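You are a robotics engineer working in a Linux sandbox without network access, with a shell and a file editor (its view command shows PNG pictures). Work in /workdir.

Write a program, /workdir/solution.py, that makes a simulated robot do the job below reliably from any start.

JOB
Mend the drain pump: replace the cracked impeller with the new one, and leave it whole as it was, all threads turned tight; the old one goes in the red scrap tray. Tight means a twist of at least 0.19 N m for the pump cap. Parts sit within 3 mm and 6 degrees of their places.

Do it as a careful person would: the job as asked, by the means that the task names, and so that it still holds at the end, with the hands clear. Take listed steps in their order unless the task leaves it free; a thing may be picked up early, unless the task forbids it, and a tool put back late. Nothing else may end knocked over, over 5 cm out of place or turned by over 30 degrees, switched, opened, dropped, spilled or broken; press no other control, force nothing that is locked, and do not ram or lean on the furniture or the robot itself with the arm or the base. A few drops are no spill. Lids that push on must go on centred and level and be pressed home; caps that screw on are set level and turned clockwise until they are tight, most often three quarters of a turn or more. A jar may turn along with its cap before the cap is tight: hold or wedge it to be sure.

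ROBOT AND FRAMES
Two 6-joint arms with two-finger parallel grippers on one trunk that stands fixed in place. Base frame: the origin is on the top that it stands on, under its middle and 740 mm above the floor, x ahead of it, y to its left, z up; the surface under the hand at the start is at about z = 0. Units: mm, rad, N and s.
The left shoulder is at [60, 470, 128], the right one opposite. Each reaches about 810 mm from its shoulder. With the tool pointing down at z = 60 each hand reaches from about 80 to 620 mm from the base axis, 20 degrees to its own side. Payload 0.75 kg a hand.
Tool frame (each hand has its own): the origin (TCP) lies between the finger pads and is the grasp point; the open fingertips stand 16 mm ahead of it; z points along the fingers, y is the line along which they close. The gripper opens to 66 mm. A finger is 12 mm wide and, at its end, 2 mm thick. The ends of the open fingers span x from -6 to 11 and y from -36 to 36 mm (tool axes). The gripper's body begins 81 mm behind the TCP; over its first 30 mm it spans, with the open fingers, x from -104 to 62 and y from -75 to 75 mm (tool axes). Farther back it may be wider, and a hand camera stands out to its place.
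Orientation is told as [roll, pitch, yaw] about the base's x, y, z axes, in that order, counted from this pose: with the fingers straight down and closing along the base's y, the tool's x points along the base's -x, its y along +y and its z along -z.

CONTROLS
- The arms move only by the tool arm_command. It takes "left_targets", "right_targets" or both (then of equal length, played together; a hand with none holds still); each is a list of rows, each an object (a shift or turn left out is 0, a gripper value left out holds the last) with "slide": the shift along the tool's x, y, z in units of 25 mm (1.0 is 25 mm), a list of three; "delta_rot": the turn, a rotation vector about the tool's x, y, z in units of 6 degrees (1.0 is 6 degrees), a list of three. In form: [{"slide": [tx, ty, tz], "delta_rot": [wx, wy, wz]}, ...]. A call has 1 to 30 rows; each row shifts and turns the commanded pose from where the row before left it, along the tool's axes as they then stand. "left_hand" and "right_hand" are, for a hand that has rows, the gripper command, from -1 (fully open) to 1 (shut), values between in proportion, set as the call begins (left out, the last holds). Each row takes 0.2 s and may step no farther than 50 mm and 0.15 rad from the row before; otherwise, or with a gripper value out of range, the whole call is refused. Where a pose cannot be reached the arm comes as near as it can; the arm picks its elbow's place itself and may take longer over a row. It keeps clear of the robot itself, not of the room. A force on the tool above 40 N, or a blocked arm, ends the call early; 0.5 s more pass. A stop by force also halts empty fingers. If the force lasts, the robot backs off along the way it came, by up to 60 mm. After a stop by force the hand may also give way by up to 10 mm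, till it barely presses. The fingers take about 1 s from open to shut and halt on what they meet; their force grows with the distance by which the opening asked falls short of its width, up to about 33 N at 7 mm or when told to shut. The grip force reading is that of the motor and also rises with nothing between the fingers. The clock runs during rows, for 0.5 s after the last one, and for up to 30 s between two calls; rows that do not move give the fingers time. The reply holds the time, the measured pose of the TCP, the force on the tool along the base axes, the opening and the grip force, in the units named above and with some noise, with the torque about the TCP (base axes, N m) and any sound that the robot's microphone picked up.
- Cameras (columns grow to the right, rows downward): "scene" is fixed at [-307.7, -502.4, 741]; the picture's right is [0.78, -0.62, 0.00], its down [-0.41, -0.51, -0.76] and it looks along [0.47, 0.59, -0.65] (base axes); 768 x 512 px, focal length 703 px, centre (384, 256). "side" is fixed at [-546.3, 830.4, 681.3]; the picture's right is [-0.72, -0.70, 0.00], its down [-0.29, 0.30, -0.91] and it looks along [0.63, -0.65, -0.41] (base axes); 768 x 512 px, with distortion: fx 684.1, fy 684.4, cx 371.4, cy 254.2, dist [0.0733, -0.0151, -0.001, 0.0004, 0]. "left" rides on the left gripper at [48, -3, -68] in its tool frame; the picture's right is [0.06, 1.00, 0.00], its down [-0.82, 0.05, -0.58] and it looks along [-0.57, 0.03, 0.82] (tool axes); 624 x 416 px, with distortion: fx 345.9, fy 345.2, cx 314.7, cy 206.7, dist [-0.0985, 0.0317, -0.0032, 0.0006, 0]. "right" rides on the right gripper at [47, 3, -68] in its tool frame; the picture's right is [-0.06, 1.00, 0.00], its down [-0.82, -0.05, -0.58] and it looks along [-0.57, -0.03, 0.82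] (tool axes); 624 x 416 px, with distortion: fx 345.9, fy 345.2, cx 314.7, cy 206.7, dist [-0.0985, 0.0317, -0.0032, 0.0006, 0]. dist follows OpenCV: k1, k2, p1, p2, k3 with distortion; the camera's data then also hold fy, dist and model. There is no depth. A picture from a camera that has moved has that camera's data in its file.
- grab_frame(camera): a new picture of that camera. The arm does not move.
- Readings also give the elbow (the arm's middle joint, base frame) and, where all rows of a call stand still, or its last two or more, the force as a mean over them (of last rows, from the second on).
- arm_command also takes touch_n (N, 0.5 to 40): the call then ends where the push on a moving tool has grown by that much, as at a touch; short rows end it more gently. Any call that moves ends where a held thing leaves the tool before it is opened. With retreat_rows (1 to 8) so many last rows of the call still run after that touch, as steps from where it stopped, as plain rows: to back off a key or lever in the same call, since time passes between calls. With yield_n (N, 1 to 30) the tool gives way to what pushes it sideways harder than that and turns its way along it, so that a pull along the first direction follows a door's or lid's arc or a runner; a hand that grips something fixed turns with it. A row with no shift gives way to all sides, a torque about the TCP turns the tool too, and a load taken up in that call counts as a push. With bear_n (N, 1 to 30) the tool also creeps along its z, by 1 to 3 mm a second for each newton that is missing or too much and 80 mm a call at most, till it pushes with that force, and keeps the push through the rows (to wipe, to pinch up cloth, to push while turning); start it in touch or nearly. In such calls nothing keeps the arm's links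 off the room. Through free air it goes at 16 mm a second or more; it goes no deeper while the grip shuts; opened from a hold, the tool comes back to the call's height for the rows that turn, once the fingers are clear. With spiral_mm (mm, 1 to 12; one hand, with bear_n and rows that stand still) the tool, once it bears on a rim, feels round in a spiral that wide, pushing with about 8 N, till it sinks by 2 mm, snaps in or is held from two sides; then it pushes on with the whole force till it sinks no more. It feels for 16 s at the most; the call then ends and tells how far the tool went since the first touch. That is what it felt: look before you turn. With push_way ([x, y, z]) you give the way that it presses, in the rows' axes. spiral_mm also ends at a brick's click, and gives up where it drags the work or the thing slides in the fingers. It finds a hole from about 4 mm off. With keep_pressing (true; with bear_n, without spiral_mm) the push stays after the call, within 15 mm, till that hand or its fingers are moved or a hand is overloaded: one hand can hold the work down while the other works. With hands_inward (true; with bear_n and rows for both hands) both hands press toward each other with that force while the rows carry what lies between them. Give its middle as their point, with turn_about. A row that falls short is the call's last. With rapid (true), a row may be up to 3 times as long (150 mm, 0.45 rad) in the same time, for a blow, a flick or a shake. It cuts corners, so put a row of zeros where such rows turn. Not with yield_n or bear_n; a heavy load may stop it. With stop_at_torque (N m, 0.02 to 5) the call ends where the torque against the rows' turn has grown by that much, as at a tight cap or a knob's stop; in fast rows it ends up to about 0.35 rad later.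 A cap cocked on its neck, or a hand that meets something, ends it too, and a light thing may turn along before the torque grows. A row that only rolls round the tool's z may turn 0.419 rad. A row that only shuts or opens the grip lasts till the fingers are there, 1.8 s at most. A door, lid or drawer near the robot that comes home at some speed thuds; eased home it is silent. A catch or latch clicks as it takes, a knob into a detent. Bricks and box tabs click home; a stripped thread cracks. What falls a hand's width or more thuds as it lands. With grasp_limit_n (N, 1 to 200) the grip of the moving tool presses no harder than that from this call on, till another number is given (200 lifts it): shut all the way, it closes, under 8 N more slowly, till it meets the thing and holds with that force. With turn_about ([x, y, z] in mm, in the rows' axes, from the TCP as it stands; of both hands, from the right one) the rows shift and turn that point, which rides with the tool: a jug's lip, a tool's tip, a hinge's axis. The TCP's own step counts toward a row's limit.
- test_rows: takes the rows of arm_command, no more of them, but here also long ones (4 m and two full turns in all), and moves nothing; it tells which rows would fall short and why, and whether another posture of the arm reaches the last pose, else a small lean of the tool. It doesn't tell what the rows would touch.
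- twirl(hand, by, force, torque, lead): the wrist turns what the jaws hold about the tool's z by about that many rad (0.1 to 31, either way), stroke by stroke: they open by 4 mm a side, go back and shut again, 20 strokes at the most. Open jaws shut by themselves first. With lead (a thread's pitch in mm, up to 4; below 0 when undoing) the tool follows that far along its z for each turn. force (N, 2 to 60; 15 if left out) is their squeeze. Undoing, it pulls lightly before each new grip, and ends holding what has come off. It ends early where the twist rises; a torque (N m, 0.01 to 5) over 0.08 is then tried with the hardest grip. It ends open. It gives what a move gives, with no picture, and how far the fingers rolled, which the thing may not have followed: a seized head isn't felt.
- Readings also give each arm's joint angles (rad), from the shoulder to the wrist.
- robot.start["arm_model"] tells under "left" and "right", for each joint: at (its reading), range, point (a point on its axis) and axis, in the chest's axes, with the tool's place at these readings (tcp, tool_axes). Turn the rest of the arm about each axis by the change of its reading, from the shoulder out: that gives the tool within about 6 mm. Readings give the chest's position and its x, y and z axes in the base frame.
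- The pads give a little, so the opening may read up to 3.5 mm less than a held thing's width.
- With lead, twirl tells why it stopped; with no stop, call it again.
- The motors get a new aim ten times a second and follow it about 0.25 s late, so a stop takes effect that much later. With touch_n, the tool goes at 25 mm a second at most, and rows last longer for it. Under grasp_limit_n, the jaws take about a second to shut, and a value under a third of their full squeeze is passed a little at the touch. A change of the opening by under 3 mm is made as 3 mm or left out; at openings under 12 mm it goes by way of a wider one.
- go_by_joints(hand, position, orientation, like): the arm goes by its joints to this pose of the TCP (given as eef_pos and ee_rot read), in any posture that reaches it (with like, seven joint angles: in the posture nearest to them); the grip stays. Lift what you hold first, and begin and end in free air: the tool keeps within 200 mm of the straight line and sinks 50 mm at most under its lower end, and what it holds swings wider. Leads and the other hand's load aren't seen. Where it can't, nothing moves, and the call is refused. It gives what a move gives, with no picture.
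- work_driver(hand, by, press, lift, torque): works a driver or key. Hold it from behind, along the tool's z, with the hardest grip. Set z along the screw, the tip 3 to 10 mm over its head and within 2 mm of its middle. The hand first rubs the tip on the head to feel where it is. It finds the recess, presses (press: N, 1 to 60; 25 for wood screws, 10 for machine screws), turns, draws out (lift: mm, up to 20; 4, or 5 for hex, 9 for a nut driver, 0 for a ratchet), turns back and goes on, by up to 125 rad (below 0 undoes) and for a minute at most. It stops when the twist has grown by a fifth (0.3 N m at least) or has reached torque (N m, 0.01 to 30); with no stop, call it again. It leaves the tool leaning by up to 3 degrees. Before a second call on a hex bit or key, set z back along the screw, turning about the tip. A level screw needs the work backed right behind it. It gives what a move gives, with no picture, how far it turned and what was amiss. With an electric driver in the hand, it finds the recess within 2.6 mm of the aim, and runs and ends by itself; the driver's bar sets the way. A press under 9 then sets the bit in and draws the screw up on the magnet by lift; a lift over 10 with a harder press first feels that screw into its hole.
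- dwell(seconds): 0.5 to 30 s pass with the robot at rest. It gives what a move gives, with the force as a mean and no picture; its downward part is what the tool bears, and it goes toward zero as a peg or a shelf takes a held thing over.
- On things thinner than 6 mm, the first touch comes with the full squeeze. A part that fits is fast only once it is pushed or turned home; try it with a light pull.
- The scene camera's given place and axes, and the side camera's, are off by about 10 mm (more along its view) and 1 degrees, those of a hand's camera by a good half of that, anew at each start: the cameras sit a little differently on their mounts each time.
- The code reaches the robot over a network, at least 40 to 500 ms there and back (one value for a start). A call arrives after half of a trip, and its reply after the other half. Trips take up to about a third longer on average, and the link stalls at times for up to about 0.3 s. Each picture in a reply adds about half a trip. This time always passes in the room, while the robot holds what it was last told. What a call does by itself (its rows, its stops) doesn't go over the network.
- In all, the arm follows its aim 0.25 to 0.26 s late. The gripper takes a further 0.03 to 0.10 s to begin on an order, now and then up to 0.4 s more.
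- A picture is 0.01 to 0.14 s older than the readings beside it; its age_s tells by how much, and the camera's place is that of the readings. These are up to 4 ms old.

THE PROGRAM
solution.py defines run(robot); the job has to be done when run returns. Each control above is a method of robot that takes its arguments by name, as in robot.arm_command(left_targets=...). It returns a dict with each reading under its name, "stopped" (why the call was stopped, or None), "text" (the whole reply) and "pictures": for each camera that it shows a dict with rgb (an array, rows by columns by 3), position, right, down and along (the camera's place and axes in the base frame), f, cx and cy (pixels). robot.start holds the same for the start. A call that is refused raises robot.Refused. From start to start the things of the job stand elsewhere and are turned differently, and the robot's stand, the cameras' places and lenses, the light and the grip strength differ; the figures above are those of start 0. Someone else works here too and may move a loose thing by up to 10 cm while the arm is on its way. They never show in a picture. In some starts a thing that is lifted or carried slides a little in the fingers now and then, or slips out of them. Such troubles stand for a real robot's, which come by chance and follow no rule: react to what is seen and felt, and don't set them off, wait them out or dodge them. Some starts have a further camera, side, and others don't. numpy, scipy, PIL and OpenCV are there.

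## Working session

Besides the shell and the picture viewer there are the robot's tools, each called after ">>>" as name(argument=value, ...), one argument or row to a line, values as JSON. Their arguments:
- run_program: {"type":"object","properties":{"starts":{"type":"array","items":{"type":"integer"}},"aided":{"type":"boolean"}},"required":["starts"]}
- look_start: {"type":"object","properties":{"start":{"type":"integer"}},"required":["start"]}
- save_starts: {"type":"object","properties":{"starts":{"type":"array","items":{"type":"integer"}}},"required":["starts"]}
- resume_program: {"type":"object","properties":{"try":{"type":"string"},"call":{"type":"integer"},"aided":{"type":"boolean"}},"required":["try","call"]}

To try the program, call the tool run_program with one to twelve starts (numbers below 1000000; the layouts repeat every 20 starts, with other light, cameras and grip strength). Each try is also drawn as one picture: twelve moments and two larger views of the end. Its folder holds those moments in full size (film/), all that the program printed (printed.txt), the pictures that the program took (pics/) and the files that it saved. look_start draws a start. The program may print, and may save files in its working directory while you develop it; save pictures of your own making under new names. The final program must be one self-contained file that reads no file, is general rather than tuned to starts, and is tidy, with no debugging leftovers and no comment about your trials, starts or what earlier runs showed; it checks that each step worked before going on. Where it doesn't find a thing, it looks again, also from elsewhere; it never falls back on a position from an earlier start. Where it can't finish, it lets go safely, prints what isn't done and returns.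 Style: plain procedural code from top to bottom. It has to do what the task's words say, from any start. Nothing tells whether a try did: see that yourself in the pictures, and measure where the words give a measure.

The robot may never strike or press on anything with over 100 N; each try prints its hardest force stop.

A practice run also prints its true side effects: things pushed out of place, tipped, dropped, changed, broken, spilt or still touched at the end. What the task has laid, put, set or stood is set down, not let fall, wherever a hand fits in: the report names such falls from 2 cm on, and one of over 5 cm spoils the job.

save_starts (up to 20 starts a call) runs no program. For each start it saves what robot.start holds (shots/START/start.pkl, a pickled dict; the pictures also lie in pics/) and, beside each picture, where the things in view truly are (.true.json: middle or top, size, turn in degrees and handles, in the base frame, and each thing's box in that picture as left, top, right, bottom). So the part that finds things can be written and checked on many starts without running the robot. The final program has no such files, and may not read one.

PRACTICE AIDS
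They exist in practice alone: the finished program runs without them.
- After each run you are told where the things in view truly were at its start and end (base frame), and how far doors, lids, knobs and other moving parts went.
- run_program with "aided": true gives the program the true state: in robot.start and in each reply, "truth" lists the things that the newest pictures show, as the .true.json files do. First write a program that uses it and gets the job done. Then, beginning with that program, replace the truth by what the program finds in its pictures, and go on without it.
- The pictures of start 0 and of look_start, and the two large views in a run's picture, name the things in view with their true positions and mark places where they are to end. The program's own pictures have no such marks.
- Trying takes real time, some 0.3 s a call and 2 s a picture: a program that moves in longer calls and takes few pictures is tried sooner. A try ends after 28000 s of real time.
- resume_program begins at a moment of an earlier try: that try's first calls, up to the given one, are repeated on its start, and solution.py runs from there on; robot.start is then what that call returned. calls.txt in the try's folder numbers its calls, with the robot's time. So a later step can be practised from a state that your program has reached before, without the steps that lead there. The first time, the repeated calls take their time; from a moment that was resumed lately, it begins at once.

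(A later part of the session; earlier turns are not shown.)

```bash
cd /workdir/w; cat p4_job.py
```

```text
# ---------------------------------------------------------------- handling

def lower(hand, goal):
    """Goes down slowly to a goal, and stops at anything in the way.

    The joints' friction alone may feel like a touch; a short firm step tells the two apart.
    """
    while follow(hand, line_to(hand, goal, 5.0), touch_n=15):
        touched_at = tool_pose(hand)[2, 3]
        if upward_force(hand) < 14 and touched_at < goal[2, 3] + 4:
            return
        if upward_force(hand) < 14:
            follow(hand, line_to(hand, goal, 3.0)[:4])
        if upward_force(hand) > 14 or tool_pose(hand)[2, 3] > touched_at - 1.5:
            raise Trouble("the %s hand met something on its way down" % hand)


def wrist_roll(hand):
    here = tool_pose(hand)
    return wrapped(yaw_of(here) - azimuth(hand, here[:3, 3]))


def take_hold(hand, name, pose, lean=0.0):
    """Shuts the fingers on a part, with the wrist as near to `lean` as the part allows."""
    part = PARTS[name]
    yaw = handy_yaw(hand, pose[:3, 3], yaw_of(pose), min(part["period"], np.pi), lean)
    goal = level(pose[:3, 3], yaw) @ frame(FINGERS_DOWN, part["grip"])
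    above = 25.0 if name in PLACES or name == "cap" else 132.0 - goal[2, 3]
    set_jaws(hand, part["jaws"])
    travel(hand, raised(goal, max(above, 25.0)), within=1.5)
    lower(hand, goal)
    move(hand, goal, within=1.0)
    set_jaws(hand, 0)
    ARMS[hand].update(holds=name, hold=seen_from(tool_pose(hand), pose))
    ARMS[hand]["hold"][1, 3] = 0
    if not grips(hand):
        let_go(hand)
        raise Trouble("the fingers missed the %s" % name)


def let_go(hand):
    """Opens the fingers a little and draws them up."""
    set_jaws(hand, PARTS[ARMS[hand]["holds"]]["jaws"])
    ARMS[hand]["holds"] = None
    lift(hand)


def held_pose(hand):
    return tool_pose(hand) @ ARMS[hand]["hold"]


def tool_for(hand, pose):
    """The tool pose that brings the held part to this pose."""
    return pose @ np.linalg.inv(ARMS[hand]["hold"])


def yaw_in_hand(hand):
    return yaw_of(held_pose(hand)) - yaw_of(tool_pose(hand))


def set_down(hand):
    """Sets the held part down at the place that is noted for it."""
    name = ARMS[hand]["holds"]
    point = PLACES[name][:3, 3] * [1, 1, 0]
    in_tray = any(beyond(tray, PLACES[tray], point) < 0 for tray in ("green tray", "red tray"))
    pose = level(point + [0, 0, TRAY_FLOOR * in_tray], azimuth(hand, point) + yaw_in_hand(hand))
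    travel(hand, tool_for(hand, raised(pose, 40)))
    lower(hand, tool_for(hand, raised(pose, 13)))
    press(hand, 3)
    check_grip(hand)
    if held_pose(hand)[2, 3] - pose[2, 3] > 16:
        raise Trouble("the %s does not come to rest" % name)
    PLACES[name] = level(held_pose(hand)[:3, 3], yaw_of(pose))
    let_go(hand)


def pick_up(hand, name, pose, place):
    """Lifts a part; `place` is where it may be set down."""
    take_hold(hand, name, pose)
    PLACES[name] = level(place)
    lift(hand)
    measure_hold(hand)


def ease_down(hand, seat):
    """Lowers the held part toward its seat in short steps, each aimed anew, as long as it sinks."""
    heights = [held_pose(hand)[2, 3] - seat[2, 3]]
    while heights[-1] > 2 and (len(heights) < 5 or heights[-1] < heights[-5] - 2):
        move(hand, tool_for(hand, raised(seat, max(heights[-1] - 2.5, 0))))
        heights.append(held_pose(hand)[2, 3] - seat[2, 3])


def insert(hand, seat, force):
    """Brings the held part over the pump and presses it onto its seat."""
    name = ARMS[hand]["holds"]
    point, in_hand = seat[:3, 3], yaw_in_hand(hand)
    roll = wrapped(yaw_of(seat) - in_hand - azimuth(hand, point), PARTS[name]["period"])
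    seat = level(point, in_hand + azimuth(hand, point) + np.clip(roll, -WRIST_RANGE, WRIST_RANGE))
    travel(hand, tool_for(hand, raised(seat, 122 - seat[2, 3])), within=2.0)
    measure_hold(hand)
    entry = tool_for(hand, raised(seat, PARTS[name]["entry"] + 6 - seat[2, 3]))
    lower(hand, entry)
    move(hand, entry, within=0.8)
    ease_down(hand, seat)
    press(hand, force)
    check_grip(hand)
    if abs(held_pose(hand)[2, 3] - seat[2, 3]) > 5:
        raise Trouble("the %s does not go onto its seat" % name)
    del PLACES[name]


def twist(hand, angle, step=0.2, **options):
    """Rolls the tool, anticlockwise from above, while it bears down; tells whether a torque stopped it."""
    count, before = int(abs(angle) / step) + 1, wrist_roll(hand)
    rows = [{"delta_rot": [0, 0, -angle / count / np.radians(6)]}] * count
    stopped = play(hand, rows, bear_n=7, **options)
    if ARMS[hand]["holds"] == "cap":
        STATE["unscrewed"] += wrist_roll(hand) - before
    if stopped and "torque" not in stopped:
        raise Trouble("the %s arm was stopped: %s" % (hand, stopped))
    return bool(stopped)


def comes_free(hand):
    """Tries the held cap with a light pull, and sets it back if it holds."""
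    move(hand, raised(tool_pose(hand), 14), step=3)
    if upward_force(hand) > -13:
        return True
    press(hand, 3)
    return False


def drag_pump(hand, goal):
    """Slides the pump to a pose by the pipe that faces the arm, pulling a little farther since the arm gives."""
    for _ in range(4):
        find_pump(hand)
        pump = PLACES["pump"]
        way = goal[:3, 3] - pump[:3, 3]
        if np.linalg.norm(way) < 15:
            return
        yaw = handy_yaw(hand, pump[:3, 3], yaw_of(pump), np.pi)
        grip = upright_tool(pump[:3, 3] - 64 * heading(yaw) + [0, 0, 88], yaw)
        set_jaws(hand, 50)
        travel(hand, raised(grip, 40), within=2.0)
        lower(hand, grip)
        move(hand, grip, within=2.0)
        set_jaws(hand, 0)
        if not 20 < opening(hand) < 30:
            raise Trouble("the fingers missed the pump's pipe")
        PLACES["pump"] = pump_at(goal)
        beyond_goal = frame(position=6 * way / np.linalg.norm(way)) @ PLACES["pump"]
        move(hand, beyond_goal @ seen_from(pump, tool_pose(hand)), step=4, within=5.0)
        set_jaws(hand, 50)
        lift(hand)
    raise Trouble("the pump does not slide")


def make_safe():
    """Empties both hands without letting anything fall, and draws them up."""
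    for hand in HANDS:
        name = ARMS[hand]["holds"]
        if name in PLACES and grips(hand):
            try:
                lift(hand)
                set_down(hand)
            except STATE["troubles"]:
                for _ in range(2):
                    play(hand, [{}] * 25, bear_n=3)
        if ARMS[hand]["holds"]:
            if name in PLACES:
                PLACES[name] = level(tool_pose(hand)[:3, 3] * [1, 1, 0])
            let_go(hand)
        elif opening(hand) < 35:
            set_jaws(hand, opening(hand) + 12)
        lift(hand)


# ---------------------------------------------------------------- the job

def look_around():
    """Finds the pump and the trays, and gives each hand its share of the work."""
    for hand in HANDS:
        park(hand)
    for name in ("pump", "green tray", "red tray"):
        found = next(survey(name, HANDS), None)
        if found is None:
            raise Trouble("the %s was not found" % name)
        PLACES[name] = found
    STATE["worker"], STATE["helper"] = sorted(HANDS, key=lambda hand: distance(hand, PLACES["green tray"][:3, 3]))


def get_ready():
    hand = STATE["worker"]
    calibrate_arm(hand)
    PLACES["new impeller"] = find_tray("green tray", hand)
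    find_outside(hand, "new impeller")


def start_on_pump():
    """Clears the helping hand away and brings the pump within the working hand's reach; gives that hand."""
    hand = STATE["worker"]
    if distance(STATE["helper"], tool_pose(STATE["helper"])[:3, 3]) > 250:
        park(STATE["helper"])
    pump = PLACES["pump"]
    if distance(hand, pump[:3, 3]) > REACH:
        STATE.setdefault("pump's place", pump)
        drag_pump(hand, level(shoulder(hand) + (REACH - 20) * heading(azimuth(hand, pump[:3, 3])), yaw_of(pump)))
    return hand


def find_cap(hand):
    """The pose of the cap if it is on the pump; its yaw corrects the count of how far it is unscrewed."""
    pose = find_in_pump(hand, "cap")
    if pose is not None:
        turned = yaw_of(pose) - yaw_of(PLACES["pump"])
        STATE["unscrewed"] += wrapped(turned - STATE["turns"].setdefault("cap", turned) - STATE["unscrewed"])
    return pose


def take_cap_off():
    hand = start_on_pump()
    for _ in range(14):
        last = THREAD_LENGTH - STATE["unscrewed"] < STROKE - 1.0
        room = find_room(hand, "cap", [hand]) if last else None
        pose = find_cap(hand)
        if pose is None:
            find_outside(hand, "cap")
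            break
        take_hold(hand, "cap", pose, -STROKE / 2)
        STATE["cap"] = "loose"
        twist(hand, STROKE if last else np.clip(THREAD_LENGTH - STATE["unscrewed"] - 0.7, 0.3, STROKE))
        if last and comes_free(hand):
            PLACES["cap"] = level(room)
            lift(hand)
            measure_hold(hand)
            set_down(hand)
            break
        let_go(hand)
    else:
        raise Trouble("the cap does not come off")
    STATE.update(cap="off", unscrewed=THREAD_LENGTH)


def take_out(hand, name, place):
    """Lifts a part out of the pump and sets it down; tells whether it was in there."""
    pose = find_in_pump(hand, name)
    if pose is None:
        return False
    STATE["turns"].setdefault(name, yaw_of(pose) - yaw_of(PLACES["pump"]))
    pick_up(hand, name, pose, place)
    set_down(hand)
    return True


def take_strainer_out():
    hand = start_on_pump()
    if not take_out(hand, "strainer", find_room(hand, "strainer", [hand])):
        find_outside(hand, "strainer")


def is_scrapped(hand):
    name, tray = "cracked impeller", find_tray("red tray", hand)
    found = spot([aim_camera(hand, tray[:3, 3], 50, 200)], name, tray[:3, 3], 140)
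    return found is not None and beyond("red tray", tray, found[:3, 3]) < -PARTS[name]["radius"]


def scrap_old_impeller():
    """The hand beside the red tray takes it there; where that hand cannot reach the pump, by way of the table."""
    worker, helper, name = start_on_pump(), STATE["helper"], "cracked impeller"
    direct = distance(helper, PLACES["pump"][:3, 3]) < REACH
    if not direct:
        take_out(worker, name, find_room(worker, name, HANDS))
    park(worker)
    if "doubt" not in ARMS[helper]:
        calibrate_arm(helper)
    if not is_scrapped(helper):
        middle = PLACES["red tray"][:3, 3]
        if not (direct and take_out(helper, name, middle)):
            pick_up(helper, name, find_outside(helper, name), middle)
            set_down(helper)
        if not is_scrapped(helper):
            raise Trouble("the cracked impeller is not in the red tray")
    STATE["turns"]["new impeller"] = STATE["turns"][name]


def fetch(hand, name):
    """Picks up a part from the table or a tray, with the pump's place newly measured."""
    find_pump(hand)
    pose = find_outside(hand, name)
    pick_up(hand, name, pose, pose[:3, 3])


def is_seated(hand, name):
    """Checks a part in the pump: one that is turned is turned back, one that is off its seat is taken out."""
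    for _ in range(3):
        pose = find_in_pump(hand, name)
        if pose is None:
            return False
        gap = own_gap(seat_of(name), pose)
        if np.linalg.norm(gap[:3]) > 2.8:
            break
        if abs(gap[5]) < np.radians(4):
            return True
        take_hold(hand, name, pose)
        twist(hand, -gap[5], 0.05)
        let_go(hand)
    take_out(hand, name, find_room(hand, name, [hand]))
    return False


def put_in(name):
    hand = start_on_pump()
    for _ in range(3):
        if is_seated(hand, name):
            return
        fetch(hand, name)
        insert(hand, seat_of(name), 10)
        let_go(hand)
    raise Trouble("the %s does not sit in its place" % name)


def put_impeller_in():
    put_in("new impeller")


def put_strainer_in():
    put_in("strainer")


def screw_cap_on():
    """Turns the cap till the torque has stopped two strokes in a row, with the cap right down on the housing."""
    hand = start_on_pump()
    STATE["cap"] = "loose"
    if find_cap(hand) is None:
        fetch(hand, "cap")
        insert(hand, seat_of("cap") @ level([0, 0, THREAD_PITCH * THREAD_LENGTH / (2 * np.pi)], THREAD_LENGTH), 6)
        STATE["unscrewed"] = THREAD_LENGTH
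        twist(hand, -min(STROKE, wrist_roll(hand) + WRIST_RANGE), stop_at_torque=TIGHTENING_TORQUE)
        let_go(hand)
    stops = 0
    for _ in range(16):
        pose = find_cap(hand)
        if pose is None:
            raise Trouble("the cap is not on the pump")
        down = pose[2, 3] < PARTS["cap"]["seat"] + 0.7 * THREAD_PITCH
        if down and stops >= 2:
            STATE["cap"] = "home"
            return
        if stops == 3:
            take_cap_off()
            raise Trouble("the cap jams on its thread")
        take_hold(hand, "cap", pose, STROKE / 2)
        step = 0.2 if STATE["unscrewed"] > STROKE + 0.6 and not stops else 0.09
        stops = stops + 1 if twist(hand, -STROKE, step, stop_at_torque=TIGHTENING_TORQUE) else 0
        check_grip(hand)
        let_go(hand)
    raise Trouble("the cap does not get tight")


def tidy_up():
    if "pump's place" in STATE:
        drag_pump(STATE["worker"], STATE["pump's place"])
    for hand in HANDS:
        park(hand)


def attempt(step):
    """Tries a step several times, each time from a safe state; tells whether it worked."""
    for _ in range(5):
        try:
            make_safe()
            step()
            return True
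        except STATE["troubles"] as trouble:
            print("%s: %s" % (step.__name__.replace("_", " "), trouble))
    return False


def run(robot):
    STATE.update({"robot": robot, "reading": robot.start, "troubles": (Trouble, robot.Refused),
                  "fixed cameras": [camera for camera in robot.start["pictures"] if camera not in HANDS],
                  "cap": "home", "unscrewed": 0.0, "turns": {}})
    for hand in HANDS:
        set_up_arm(hand, robot.start)
    steps = [look_around, get_ready, take_cap_off, take_strainer_out, scrap_old_impeller,
             put_impeller_in, put_strainer_in, screw_cap_on, tidy_up]
    while steps and attempt(steps[0]):
        steps.pop(0)
    if steps:
        attempt(make_safe)
        print("Not done: " + ", ".join(step.__name__.replace("_", " ") for step in steps))
    else:
        print("The pump is mended.")
```

```bash
cd /workdir/w; cat p2_vision.py p3_find.py
```

```text
# ---------------------------------------------------------------- pictures

def lens(picture):
    matrix = np.array([[picture["f"], 0, picture["cx"]],
                       [0, picture.get("fy", picture["f"]), picture["cy"]], [0, 0, 1]], float)
    return matrix, np.array(picture.get("dist", np.zeros(5)), float)


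def given_pose(picture):
    axes = np.transpose([picture["right"], picture["down"], picture["along"]])
    return frame(nearest_rotation(axes), picture["position"])


def project(view, points):
    """Pixels of points given in the camera's frame; those out of its field land far outside."""
    matrix, (k1, k2, p1, p2, k3) = view["lens"]
    x, y = np.clip(points[..., :2] / np.maximum(points[..., 2:], 1e-3), -1.5, 1.5).T
    r2 = x * x + y * y
    bend = 1 + r2 * (k1 + r2 * (k2 + r2 * k3))
    bent = np.array([x * bend + 2 * p1 * x * y + p2 * (r2 + 2 * x * x),
                     y * bend + p1 * (r2 + 2 * y * y) + 2 * p2 * x * y]).T
    return bent * np.diag(matrix)[:2] + matrix[:2, 2] - 0.5


def sample(layer, pixels):
    return map_coordinates(layer, [pixels[..., 1], pixels[..., 0]], order=1, mode="nearest")


def in_picture(view, pixels):
    height, width = view["light"].shape
    return np.all((pixels > 2) & (pixels < [width - 3, height - 3]), axis=-1)


def colour_layers(camera, rgb):
    """Contrast layers and colour masks, with colours and brightness taken relative to the wooden top."""
    rgb = gaussian_filter(rgb.astype(np.float32), (0.6, 0.6, 0)) + 1
    red, green, blue = np.log(rgb[::4, ::4].reshape(-1, 3)).T
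    wooden = (green > 4.4) & (red - blue > 0.2) & (green - blue > 0.12) & (abs(red - green - 0.15) < 0.25)
    if wooden.mean() > 0.12 or camera not in WOOD:
        WOOD[camera] = np.exp(np.median(np.array([red, green, blue])[:, wooden], axis=1))
    red, green, blue = np.moveaxis(rgb / WOOD[camera] * [1.0, 0.87, 0.68], 2, 0).astype(np.float32)
    light = (red + green + blue) / 2.55
    g, b = (green - red) / (0.85 * light + 0.03), (blue - red) / (0.85 * light + 0.03)
    masks = {"wood": (abs(b + 0.37) < 0.16) & (abs(g + 0.15) < 0.12) & (light > 0.4),
             "navy": (b > 0.17) & (g > 0.07) & (g < 0.68 * b),
             "teal": (b > 0.25) & (g > 0.7 * b),
             "green": (g > 0.15) & (b < 0.2) & (g > b + 0.1),
             "red": g < -0.5,
             "brown": (b < -0.46) & (abs(g + 0.32) < 0.11) & (light < 0.8),
             "white": (abs(g) < 0.12) & (abs(b) < 0.21) & (light > 0.5),
             "black": (abs(g) < 0.16) & (b < 0.25) & (light < 0.48)}
    view = {name: mask.astype(np.float32) for name, mask in masks.items()}
    shade = np.sqrt(light + 0.1)
    view.update(light=light, dark=-light, cool=(blue - red) / shade, warm=(red - blue) / shade,
                pale=-(np.abs(blue - red) + np.abs(green - red)) / shade / 1.4)
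    return view


def view_of(camera, picture):
    view = colour_layers(camera, picture["rgb"])
    view.update(lens=lens(picture), pose=given_pose(picture), clear=np.ones_like(view["light"]))
    if camera in HANDS:
        view["pose"] = tool_pose(camera) @ ARMS[camera]["mount"]
        view["clear"] = clear_of_fingers(view, ARMS[camera]["mount"], opening(camera))
    return view


def look(camera):
    return view_of(camera, STATE["robot"].grab_frame(camera=camera)["pictures"][camera])


def layer_at(view, layer, points):
    """A layer's values at points of the room, and which of these are in view."""
    pixels = project(view, carry_over(np.linalg.inv(view["pose"]), points))
    shown = in_picture(view, pixels) & (sample(view["clear"], pixels) > 0.5)
    return sample(view[layer], pixels) * shown, shown


# ---------------------------------------------------------------- outlines

def ring(radius, low, high, layer, count=60, outward=1):
    """Outline of a disc between two heights; `layer` falls off across it, outward or inward."""
    angles = np.arange(count) * 2 * np.pi / count
    normals = np.c_[np.cos(angles), np.sin(angles), np.zeros(count)]
    return {"points": radius * normals + [0, 0, high], "normals": outward * normals, "depth": high - low,
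            "tangents": np.cross([0, 0, 1], normals), "layer": layer}


def border(x_range, y_range, low, high, layer, spacing=5.0, corner=4.0):
    """Outline of a slab between two heights, without its corners."""
    points, normals = [], []
    for x in np.arange(x_range[0] + corner, x_range[1] - corner + 0.1, spacing):
        points += [(x, y_range[0], high), (x, y_range[1], high)]
        normals += [(0, -1, 0), (0, 1, 0)]
    for y in np.arange(y_range[0] + corner, y_range[1] - corner + 0.1, spacing):
        points += [(x_range[0], y, high), (x_range[1], y, high)]
        normals += [(-1, 0, 0), (1, 0, 0)]
    return {"points": np.array(points, float), "normals": np.array(normals, float), "depth": high - low,
            "tangents": np.cross([0, 0, 1], normals), "layer": layer}


def behind_cylinder(eye, points, x, radius, low, high):
    """Which points an upright cylinder that stands on the x axis hides from the eye."""
    way, points = eye - points, points - [x, 0, 0]
    rise = np.where(np.abs(way[:, 2]) < 1e-6, 1e-6, way[:, 2])
    first, last = np.sort(np.clip((np.array([[low], [high]]) - points[:, 2]) / rise, 0, 1), axis=0)
    nearest = -np.sum(points[:, :2] * way[:, :2], axis=1) / np.sum(way[:, :2] ** 2, axis=1)
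    spot = points[:, :2] + np.clip(nearest, first, last)[:, None] * way[:, :2]
    return (last > first + 1e-3) & (np.linalg.norm(spot, axis=1) < radius)


def trace(view, pose, outline, bodies, reach):
    """Looks for an outline within `reach` pixels of where a pose in the camera's frame puts it."""
    eye = np.linalg.inv(pose)[:3, 3]
    points = outline["points"].copy()
    points[np.sum((eye - points) * outline["normals"], axis=1) > 0, 2] -= outline["depth"]
    pixels = project(view, carry_over(pose, points))
    along = project(view, carry_over(pose, points + 0.1 * outline["tangents"])) - pixels
    across = along[:, ::-1] * [1, -1] / (np.linalg.norm(along, axis=1)[:, None] + 1e-9)
    outside = project(view, carry_over(pose, points + 0.1 * outline["normals"])) - pixels
    across *= np.sign(np.sum(outside * across, axis=1))[:, None]
    shown = in_picture(view, pixels) & (sample(view["clear"], pixels) > 0.5)
    for body in bodies:
        shown &= ~behind_cylinder(eye, points, *body)
    points, pixels, across = points[shown], pixels[shown], across[shown]

    steps = np.arange(-reach - 1.5, reach + 1.6, 0.25)
    line = pixels[:, None] + steps[None, :, None] * across[:, None]
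    aside = 1.2 * across[:, None, ::-1] * [1, -1]
    profile = sum(sample(view[outline["layer"]], line + k * aside) for k in (-1, 0, 1)) / 3
    drop = profile[:, :-12] - profile[:, 12:]
    best = np.argmax(drop * (1 - 0.3 * (steps[6:-6] / reach) ** 2), axis=1)
    window = np.take_along_axis(profile, best[:, None] + np.arange(13), axis=1)
    height = window[:, 0] - window[:, -1]
    inside = (window - window[:, -1:]).sum(axis=1) / np.maximum(height, 1e-6)
    offset = steps[best] + 0.25 * (inside - 0.5)
    found = (height > 0.08) & (np.abs(offset) < reach)
    edge = pixels + offset[:, None] * across
    return points[found], edge[found], across[found], len(points)


def fit_shape(view, guess, shape, doubt, reaches=(8, 4, 2.5, 2)):
    """Fits a shape's outlines to a picture, from a guess in the camera's frame that is off by about `doubt`.

    Gives the pose, what the picture alone tells of it (an information matrix in the
    shape's axes) and, for each outline, how many points were matched and how many are in view.
    """
    change, prior = np.zeros(6), np.diag(1 / np.square(doubt))
    for reach in reaches:
        traces = [trace(view, nudged(guess, change), o, shape["bodies"], reach) for o in shape["outlines"]]
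        points, edges, across = (np.concatenate([t[k] for t in traces]) for k in range(3))

        def misses(at):
            return np.sum((project(view, carry_over(nudged(guess, at), points)) - edges) * across, axis=1)

        for _ in range(5):
            miss = misses(change)
            slope = np.transpose([misses(change + 1e-4 * e) - miss for e in np.eye(6)]) / 1e-4
            scale = max(0.35, reach / 5)
            weighted = slope.T / (1 + (miss / scale) ** 2) / (4 * scale) ** 2
            change -= np.linalg.solve(weighted @ slope + prior, weighted @ miss + prior @ change)
    close = np.split(np.abs(misses(change)) < 0.9, np.cumsum([len(t[0]) for t in traces])[:-1])
    counts = np.array([(c.sum(), t[3]) for c, t in zip(close, traces)])
    return nudged(guess, change), weighted @ slope, counts


# ---------------------------------------------------------------- hand cameras

def finger_shape(opening):
    """The straight edges of both fingers, in the tool's frame."""
    points, normals, tangents = [], [], []
    for side in (-1, 1):
        for start, end, normal, count in FINGER_EDGES:
            start, end = (np.add(p, [0, opening / 2, 0]) * [1, side, 1] for p in (start, end))
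            points.append(np.linspace(start, end, count + 2)[1:-1])
            normals.append(np.tile(normal, (count, 1)))
            tangents.append(np.tile((end - start) / np.linalg.norm(end - start), (count, 1)))
    outline = {"points": np.vstack(points), "normals": np.vstack(normals), "tangents": np.vstack(tangents),
               "depth": 0, "layer": "dark"}
    return {"outlines": [outline], "bodies": []}


def clear_of_fingers(view, mount, opening):
    """A mask of the pixels that the fingers leave free."""
    covered = np.zeros(view["light"].shape, np.uint8)
    tip, inner, outer = ([np.add(p, [0, opening / 2, 0]) for p in edge[:2]] for edge in FINGER_EDGES)
    for side in (-1, 1):
        rim = np.vstack([np.linspace(outer[1], outer[0], 8), np.linspace(*tip, 2), np.linspace(*inner, 8)])
        pixels = project(view, carry_over(np.linalg.inv(mount), rim * [1, side, 1]))
        first = pixels[0] + 30 * (pixels[0] - pixels[1])
        last = pixels[-1] + 30 * (pixels[-1] - pixels[-2])
        corner = [first[0], last[1]]
        cv2.fillPoly(covered, [np.vstack([first, pixels, last, corner]).astype(np.int32)], 1)
    return 1 - cv2.dilate(covered, np.ones((9, 9), np.uint8)).astype(np.float32)


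def calibrate_mount(hand):
    """Finds the camera's true place on the hand from the open fingers in its picture."""
    view = look(hand)
    view["clear"][:] = 1
    fingers, _, counts = fit_shape(view, np.linalg.inv(ARMS[hand]["mount"]), finger_shape(opening(hand)),
                                   [6, 6, 6, 0.008, 0.008, 0.008], (45, 30, 15, 8, 4, 2, 2))
    if counts[0, 0] < 0.85 * counts[0, 1]:
        return False
    ARMS[hand]["mount"] = np.linalg.inv(fingers)
    return True


# ---------------------------------------------------------------- things

def pump_shape():
    """The pump's plate, with the cap if that is home and with the housing's rim if the cap is off."""
    outlines = [border((-PLATE[0], PLATE[0]), (-PLATE[1], PLATE[1]), 6.8, 9.4, "cool")]
    if STATE["cap"] == "home":
        outlines += [ring(41.9, 108.2, 111.8, "dark")]
    if STATE["cap"] == "off":
        outlines += [ring(35.95, 107.6, 107.6, "light", outward=-1), ring(41.4, 107.6, 107.6, "cool")]
    pipes = [(x, 17.0, 60.0, 100.0) for x in (-70, -55, 55, 70)]
    return {"outlines": outlines, "bodies": [(0.0, 40.0, 40.0, 107.0)] + pipes}


def part_shape(name):
    if name == "cap":
        outlines = [ring(41.9, 10.2, 13.8, "dark")]
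    elif name == "strainer":
        outlines = [ring(radius, 2.0, 3.0, "cool") for radius in (35.0, 27.7, 20.7)]
    elif name == "new impeller":
        outlines = [ring(24.0, 1.0, 2.4, "light"), ring(24.0, 1.0, 2.4, "pale")]
    else:
        outlines = [ring(24.0, 0.0, 3.0, "dark"), ring(24.0, 0.0, 3.0, "warm")]
    return {"outlines": outlines, "bodies": []}


def footprint(name):
    """Colour, height, half sides and rounding radius of the patch by which a thing is found."""
    if name in PARTS:
        return PARTS[name]["colour"], PARTS[name]["face"] + 2, (0, 0), PARTS[name]["radius"]
    if name == "pump":
        return "navy", 9.0, PLATE, 0.0
    return name.split()[0], 8.0, TRAY, 0.0


def beyond(name, pose, points):
    """How far points lie outside a thing's footprint; negative inside."""
    _, _, half, radius = footprint(name)
    over = np.abs(carry_over(np.linalg.inv(pose), points)[..., :2]) - half
    return np.linalg.norm(np.maximum(over, 0), axis=-1) + np.minimum(over.max(axis=-1), 0) - radius


def grid(centre, span, cell, height=0.0):
    steps = np.arange(-round(span / cell), round(span / cell) + 1) * cell
    x, y = np.meshgrid(centre[0] + steps, centre[1] + steps, indexing="ij")
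    return np.dstack([x, y, np.full_like(x, height)])


def spot(views, name, centre, span, least=0.2):
    """The level pose within `span` of a point at which a thing's patch best fits these views, or None."""
    colour, height, half, radius = footprint(name)
    cell, extent = (2.0 if name in PARTS and span < 200 else 4.0), np.hypot(*half) + radius + 16
    points = grid(centre, span + extent, cell, height)
    own, ground = (np.max([layer_at(view, layer, points)[0] for view in views for layer in layers], axis=0)
                   for layers in ([colour], ["wood", "green", "red"]))
    near = np.abs(points[..., :2] - centre[:2]).max(axis=-1) <= span
    best, found = least, None
    for yaw in ([0.0] if name in PARTS else np.arange(0, np.pi, np.pi / 45)):
        outside = beyond(name, level([0, 0, 0], yaw), grid((0, 0), extent, cell))
        inner, outer = ((m / m.sum()).astype(np.float32)
                        for m in ((outside < 0) & (outside > -25), (outside > 2) & (outside < 14)))
        score = cv2.filter2D(own, -1, inner) * cv2.filter2D(ground, -1, outer) - cv2.filter2D(own, -1, outer)
        peak = np.unravel_index(np.argmax(score * near), score.shape)
        if score[peak] > best:
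            best, found = score[peak], level(points[peak] * [1, 1, 0], yaw)
    return found


def turn_of(view, name, pose):
    """The yaw of a part, within half a period of the pose's, by its lettering, spokes or vanes."""
    if name == "cap":
        marks = np.array([(x, y, 15.5) for x in range(-12, 23) for y in (-23.5, -22.5, -21.5)])
        layer, count, aside = "light", 1, [(0, -3.5, 0)]
    else:
        layer, count, low, high, top = ("cool", 12, 14, 33, 2.5) if name == "strainer" else ("light", 4, 10, 23, 13.5)
        marks, aside = np.array([(x, 0.0, top) for x in np.arange(low, high)]), [(0, 3, 0), (0, -3, 0)]
    period = PARTS[name]["period"]
    turns, scores = np.arange(-period / 2, period / 2, 0.01), []
    for angle in turns:
        poses = [pose @ level([0, 0, 0], angle + k * period) for k in range(count)]
        points = np.hstack([carry_over(p, marks + np.array([(0, 0, 0)] + aside)[:, None]) for p in poses])
        values, shown = layer_at(view, layer, points)
        ridge = (values[0] - values[1:].mean(axis=0))[shown.all(axis=0)]
        scores.append(ridge.sum() / (len(ridge) + 10))
    return yaw_of(pose) + turns[np.argmax(scores)]


def aim_camera(hand, point, back, height, swing=0.0):
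    """Brings the hand to where its camera has a point in view, and takes a picture."""
    yaw = azimuth(hand, point) + swing
    place = point * [1, 1, 0] - back * heading(yaw)
    reach = distance(hand, place)
    place -= (reach - np.clip(reach, 170, REACH - 15 - 0.5 * max(height - 170, 0))) * heading(azimuth(hand, place))
    travel(hand, upright_tool(place + [0, 0, height], yaw))
    return look(hand)


def survey(name, hands):
    """Looks for a thing all over the table: with the fixed cameras, then with these hands' cameras."""
    middle = np.array([300.0, 0.0, 0.0])
    for camera in STATE["fixed cameras"]:
        found = spot([look(camera)], name, middle, 450)
        if found is not None:
            yield found
    for hand in hands:
        for share, reach in ((0.8, 330), (1.1, 480), (0.3, 330), (1.4, 330), (0.7, 480)):
            point = shoulder(hand) + reach * heading(share * azimuth(hand, middle))
            found = spot([aim_camera(hand, point, 110, 270)], name, point, 300)
            if found is not None:
                yield found


def guesses(name, hands):
    """Places where a thing may be: first where it was last seen."""
    if name in PLACES:
        yield PLACES[name]
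    yield from survey(name, hands)


def find_tray(name, hand):
    for guess in guesses(name, [hand]):
        views = [aim_camera(hand, guess[:3, 3], back, 260) for back in (-10, 90)]
        found = spot(views, name, guess[:3, 3], 130)
        if found is not None:
            PLACES[name] = found
            return found
    raise Trouble("the %s was not found" % name)


# ---------------------------------------------------------------- the pump as a landmark

def weigh_sighting(hand, seen, information, still):
    """Kalman update of the arm's joint offsets and the pump's place from the pump's pose in the hand's camera.

    While the cap is loose only the plate is fitted, which tells too little to mend the offsets by.
    """
    arm, joints = ARMS[hand], motor_angles(hand)
    pump = PLACES["pump"] if still else tool_pose(hand) @ arm["mount"] @ seen
    before = np.r_[arm["offset"], pump[:2, 3], yaw_of(pump)]
    doubt = arm["doubt"].copy()
    doubt[:6, :6] += 0.0003 ** 2 * np.eye(6)
    if not still:
        doubt[6:], doubt[:, 6:] = 0, 0
        doubt[6:, 6:] = np.diag([100.0, 100.0, 1.0]) ** 2

    def miss(state):
        camera = kinematics(hand, joints + state[:6])[0] @ arm["mount"]
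        return own_gap(seen, seen_from(camera, level([state[6], state[7], 0], state[8])))

    state = before
    for _ in range(3):
        slope = np.transpose([miss(state + 1e-5 * e) - miss(state) for e in np.eye(9)]) / 1e-5
        noise = np.linalg.inv(information + 1e-6 * np.eye(6)) + 0.0005 ** 2 * slope[:, :6] @ slope[:, :6].T
        spread = slope @ doubt @ slope.T + noise
        surprise = miss(state) + slope @ (before - state)
        gain = doubt @ slope.T @ np.linalg.inv(spread)
        state = before - gain @ surprise
    if surprise @ np.linalg.solve(spread, surprise) > 40:
        return False
    if STATE["cap"] != "loose":
        arm["offset"], arm["doubt"] = state[:6], doubt - gain @ slope @ doubt
    PLACES["pump"] = level([state[6], state[7], 0], state[8])
    return True


def pump_at(pose, twist=0.0):
    """The plate looks the same after half a turn: of its two poses here, the one nearer to the last."""
    last = yaw_of(PLACES["pump"])
    return level(pose[:3, 3], last + wrapped(yaw_of(pose) + twist - last, np.pi))


def fit_pump(view):
    """The pump's pose in the camera's frame and its information matrix, or None."""
    starts = [PLACES["pump"]]
    found = spot([view], "pump", starts[0][:3, 3], 140, least=0.03)
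    if found is not None:
        starts += [pump_at(found), pump_at(found, np.pi / 2)]
    best, result = 0.65, None
    for start in starts:
        seen, information, counts = fit_shape(view, seen_from(view["pose"], start), pump_shape(),
                                              [12, 12, 8, 0.05, 0.05, 0.1], (24, 16, 8, 4, 2.5, 2))
        shares = counts[:2, 0] / np.maximum(counts[:2, 1], 40)
        share = min(shares[0], shares[-1] + 0.2)
        if share > best:
            best, result = share, (seen, information)
        if best > 0.85:
            break
    return result


def find_pump(hand):
    """Measures the pump's place with the open hand's camera, and gives the view that shows it."""
    set_jaws(hand, JAW_SPAN)
    for guess in guesses("pump", [hand]):
        PLACES["pump"] = pump_at(guess)
        for swing in (0.0, 0.0, 0.5, -0.5):
            aimed_at = PLACES["pump"][:3, 3]
            view = aim_camera(hand, aimed_at, 60, 190, swing)
            sighting = fit_pump(view)
            if not (sighting and weigh_sighting(hand, *sighting, still=False)):
                found = spot([aim_camera(hand, aimed_at, 130, 240, swing)], "pump", aimed_at, 140, least=0.1)
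                if found is None:
                    break
                PLACES["pump"] = pump_at(found)
            elif np.linalg.norm(PLACES["pump"][:3, 3] - aimed_at) < 20:
                view["pose"] = tool_pose(hand) @ ARMS[hand]["mount"]
                return view
    raise Trouble("the pump was not found")


def calibrate_arm(hand):
    """Finds the camera's place on the hand, then the joints' offsets from several views of the pump."""
    set_jaws(hand, JAW_SPAN)
    for swing in (0.0, 0.6, -0.6, 1.2):
        if swing:
            move(hand, tool_pose(hand) @ level([0, 0, 0], swing))
        if calibrate_mount(hand):
            break
    else:
        raise Trouble("the %s camera does not show its fingers" % hand)
    for _ in range(3):
        ARMS[hand].update(offset=np.zeros(6), doubt=np.diag(np.r_[JOINT_OFFSET_DOUBT, 1, 1, 1] ** 2))
        find_pump(hand)
        for back, height, swing in ((120, 150, 0.7), (120, 150, -0.7), (60, 165, 0.0)):
            sighting = fit_pump(aim_camera(hand, PLACES["pump"][:3, 3], back, height, swing))
            if not (sighting and weigh_sighting(hand, *sighting, still=True)):
                break
        else:
            return
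    raise Trouble("the %s arm's views of the pump do not agree" % hand)


# ---------------------------------------------------------------- parts

def fit_part(view, name, guess, doubt, reaches=(16, 8, 4, 2.5, 2)):
    """A part's pose in the room, from a guess that is off by about `doubt`, or None."""
    seen, _, counts = fit_shape(view, seen_from(view["pose"], guess), part_shape(name), doubt, reaches)
    if counts[:, 0].max() < 0.55 * max(counts[0, 1], 20):
        return None
    return view["pose"] @ seen


def colour_share(view, name, pose):
    """How much of a part's disc at this pose shows the part's colour."""
    points = grid((0, 0), PARTS[name]["radius"], 2.0, PARTS[name]["face"])
    points = points[beyond(name, np.eye(4), points) < -2]
    values, shown = layer_at(view, PARTS[name]["colour"], carry_over(pose, points))
    return values.sum() / max(shown.sum(), 0.3 * len(points))


def seat_of(name):
    return PLACES["pump"] @ level([0, 0, PARTS[name]["seat"]], STATE["turns"].get(name, 0.0))


def find_in_pump(hand, name):
    """A part's pose if it is in the pump, else None."""
    if name in PLACES and beyond("pump", PLACES["pump"], PLACES[name][:3, 3]) > 25:
        return None
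    view = find_pump(hand)
    seat = seat_of(name)
    if name != "cap":
        view = aim_camera(hand, seat[:3, 3], 15, 150)
    pose = fit_part(view, name, raised(seat, 3), [1, 1, 5, 0.005, 0.005, 0.001], (12, 6, 3, 2))
    if colour_share(view, name, seat if pose is None else pose) < PARTS[name]["share"]:
        return None
    if pose is None and name == "cracked impeller":
        pose = seat
    if pose is None:
        raise Trouble("the %s lies askew in the pump" % name)
    PLACES.pop(name, None)
    return level(pose[:3, 3], turn_of(view, name, pose))


def find_outside(hand, name):
    """Measures the pose of a part that lies on the table or in a tray."""
    set_jaws(hand, JAW_SPAN)
    for guess in guesses(name, [hand]):
        for swing in (0.0, 0.6):
            guess = spot([aim_camera(hand, guess[:3, 3], 50, 200, swing)], name, guess[:3, 3], 140)
            if guess is None or beyond("pump", PLACES["pump"], guess[:3, 3]) < -20:
                break
            view = aim_camera(hand, guess[:3, 3], 25, PARTS[name]["grip"][2] + 65, swing)
            pose = fit_part(view, name, raised(guess, TRAY_FLOOR / 2), [5, 5, 3, 0.005, 0.005, 0.001])
            if pose is not None and colour_share(view, name, pose) > PARTS[name]["share"]:
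                PLACES[name] = level(pose[:3, 3], turn_of(view, name, pose))
                return PLACES[name]
    PLACES.pop(name, None)
    raise Trouble("the %s was not found" % name)


def grips(hand):
    return 10.5 < opening(hand) < 17.5


def check_grip(hand):
    if not grips(hand):
        raise Trouble("the %s is not between the fingers" % ARMS[hand]["holds"])


def measure_hold(hand):
    """Measures how the held part sits in the fingers."""
    arm = ARMS[hand]
    name, tool = arm["holds"], tool_pose(hand)
    check_grip(hand)
    pose = fit_part(look(hand), name, tool @ arm["hold"], [3, 3, 3, 0.02, 0.02, 0.001], (24, 16, 8, 4, 2.5, 2))
    if pose is None:
        raise Trouble("the %s does not sit right in the fingers" % name)
    arm["hold"] = seen_from(tool, pose)


def find_room(hand, name, hands):
    """A bare spot near the pump that these hands reach, on the table or in the green tray.

    Spots at the edge of their reach, within the other hand's reach or toward the back of the table come last.
    """
    radius, pump = PARTS[name]["radius"], PLACES["pump"][:3, 3]
    points = grid(pump, 450, 10.0).reshape(-1, 3)
    cost = np.linalg.norm(points - pump, axis=1)
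    free = (cost > 140) & (points[:, 0] > 100) & (np.linalg.norm(points, axis=1) > 150)
    cost += 10 * np.maximum(points[:, 0] - max(pump[0] - 40, PLACES["green tray"][0, 3] + 20), 0)
    for reacher in HANDS:
        reach = distance(reacher, points)
        if reacher in hands:
            free &= (reach > 190) & (reach < REACH)
            cost += 2 * np.maximum(reach - REACH + 30, 0)
        else:
            cost += 4 * np.maximum(REACH + radius + 60 - reach, 0)
    for other, pose in PLACES.items():
        gap = beyond(other, pose, points)
        free &= (other == name) | ((np.abs(gap) if other == "green tray" else gap) > radius + 18)
    for _ in range(8):
        if not free.any():
            break
        point = points[free][np.argmin(cost[free])]
        view = aim_camera(hand, point, 50, 200)
        around = grid(point, radius + 10, 3.0)
        around = around[np.linalg.norm(around - point, axis=-1) < radius + 10]
        if max(layer_at(view, ground, around)[0].mean() for ground in ("wood", "green")) > 0.93:
            return point
        free &= np.linalg.norm(points - point, axis=1) > 35
    raise Trouble("there is no room to lay the %s down" % name)
```

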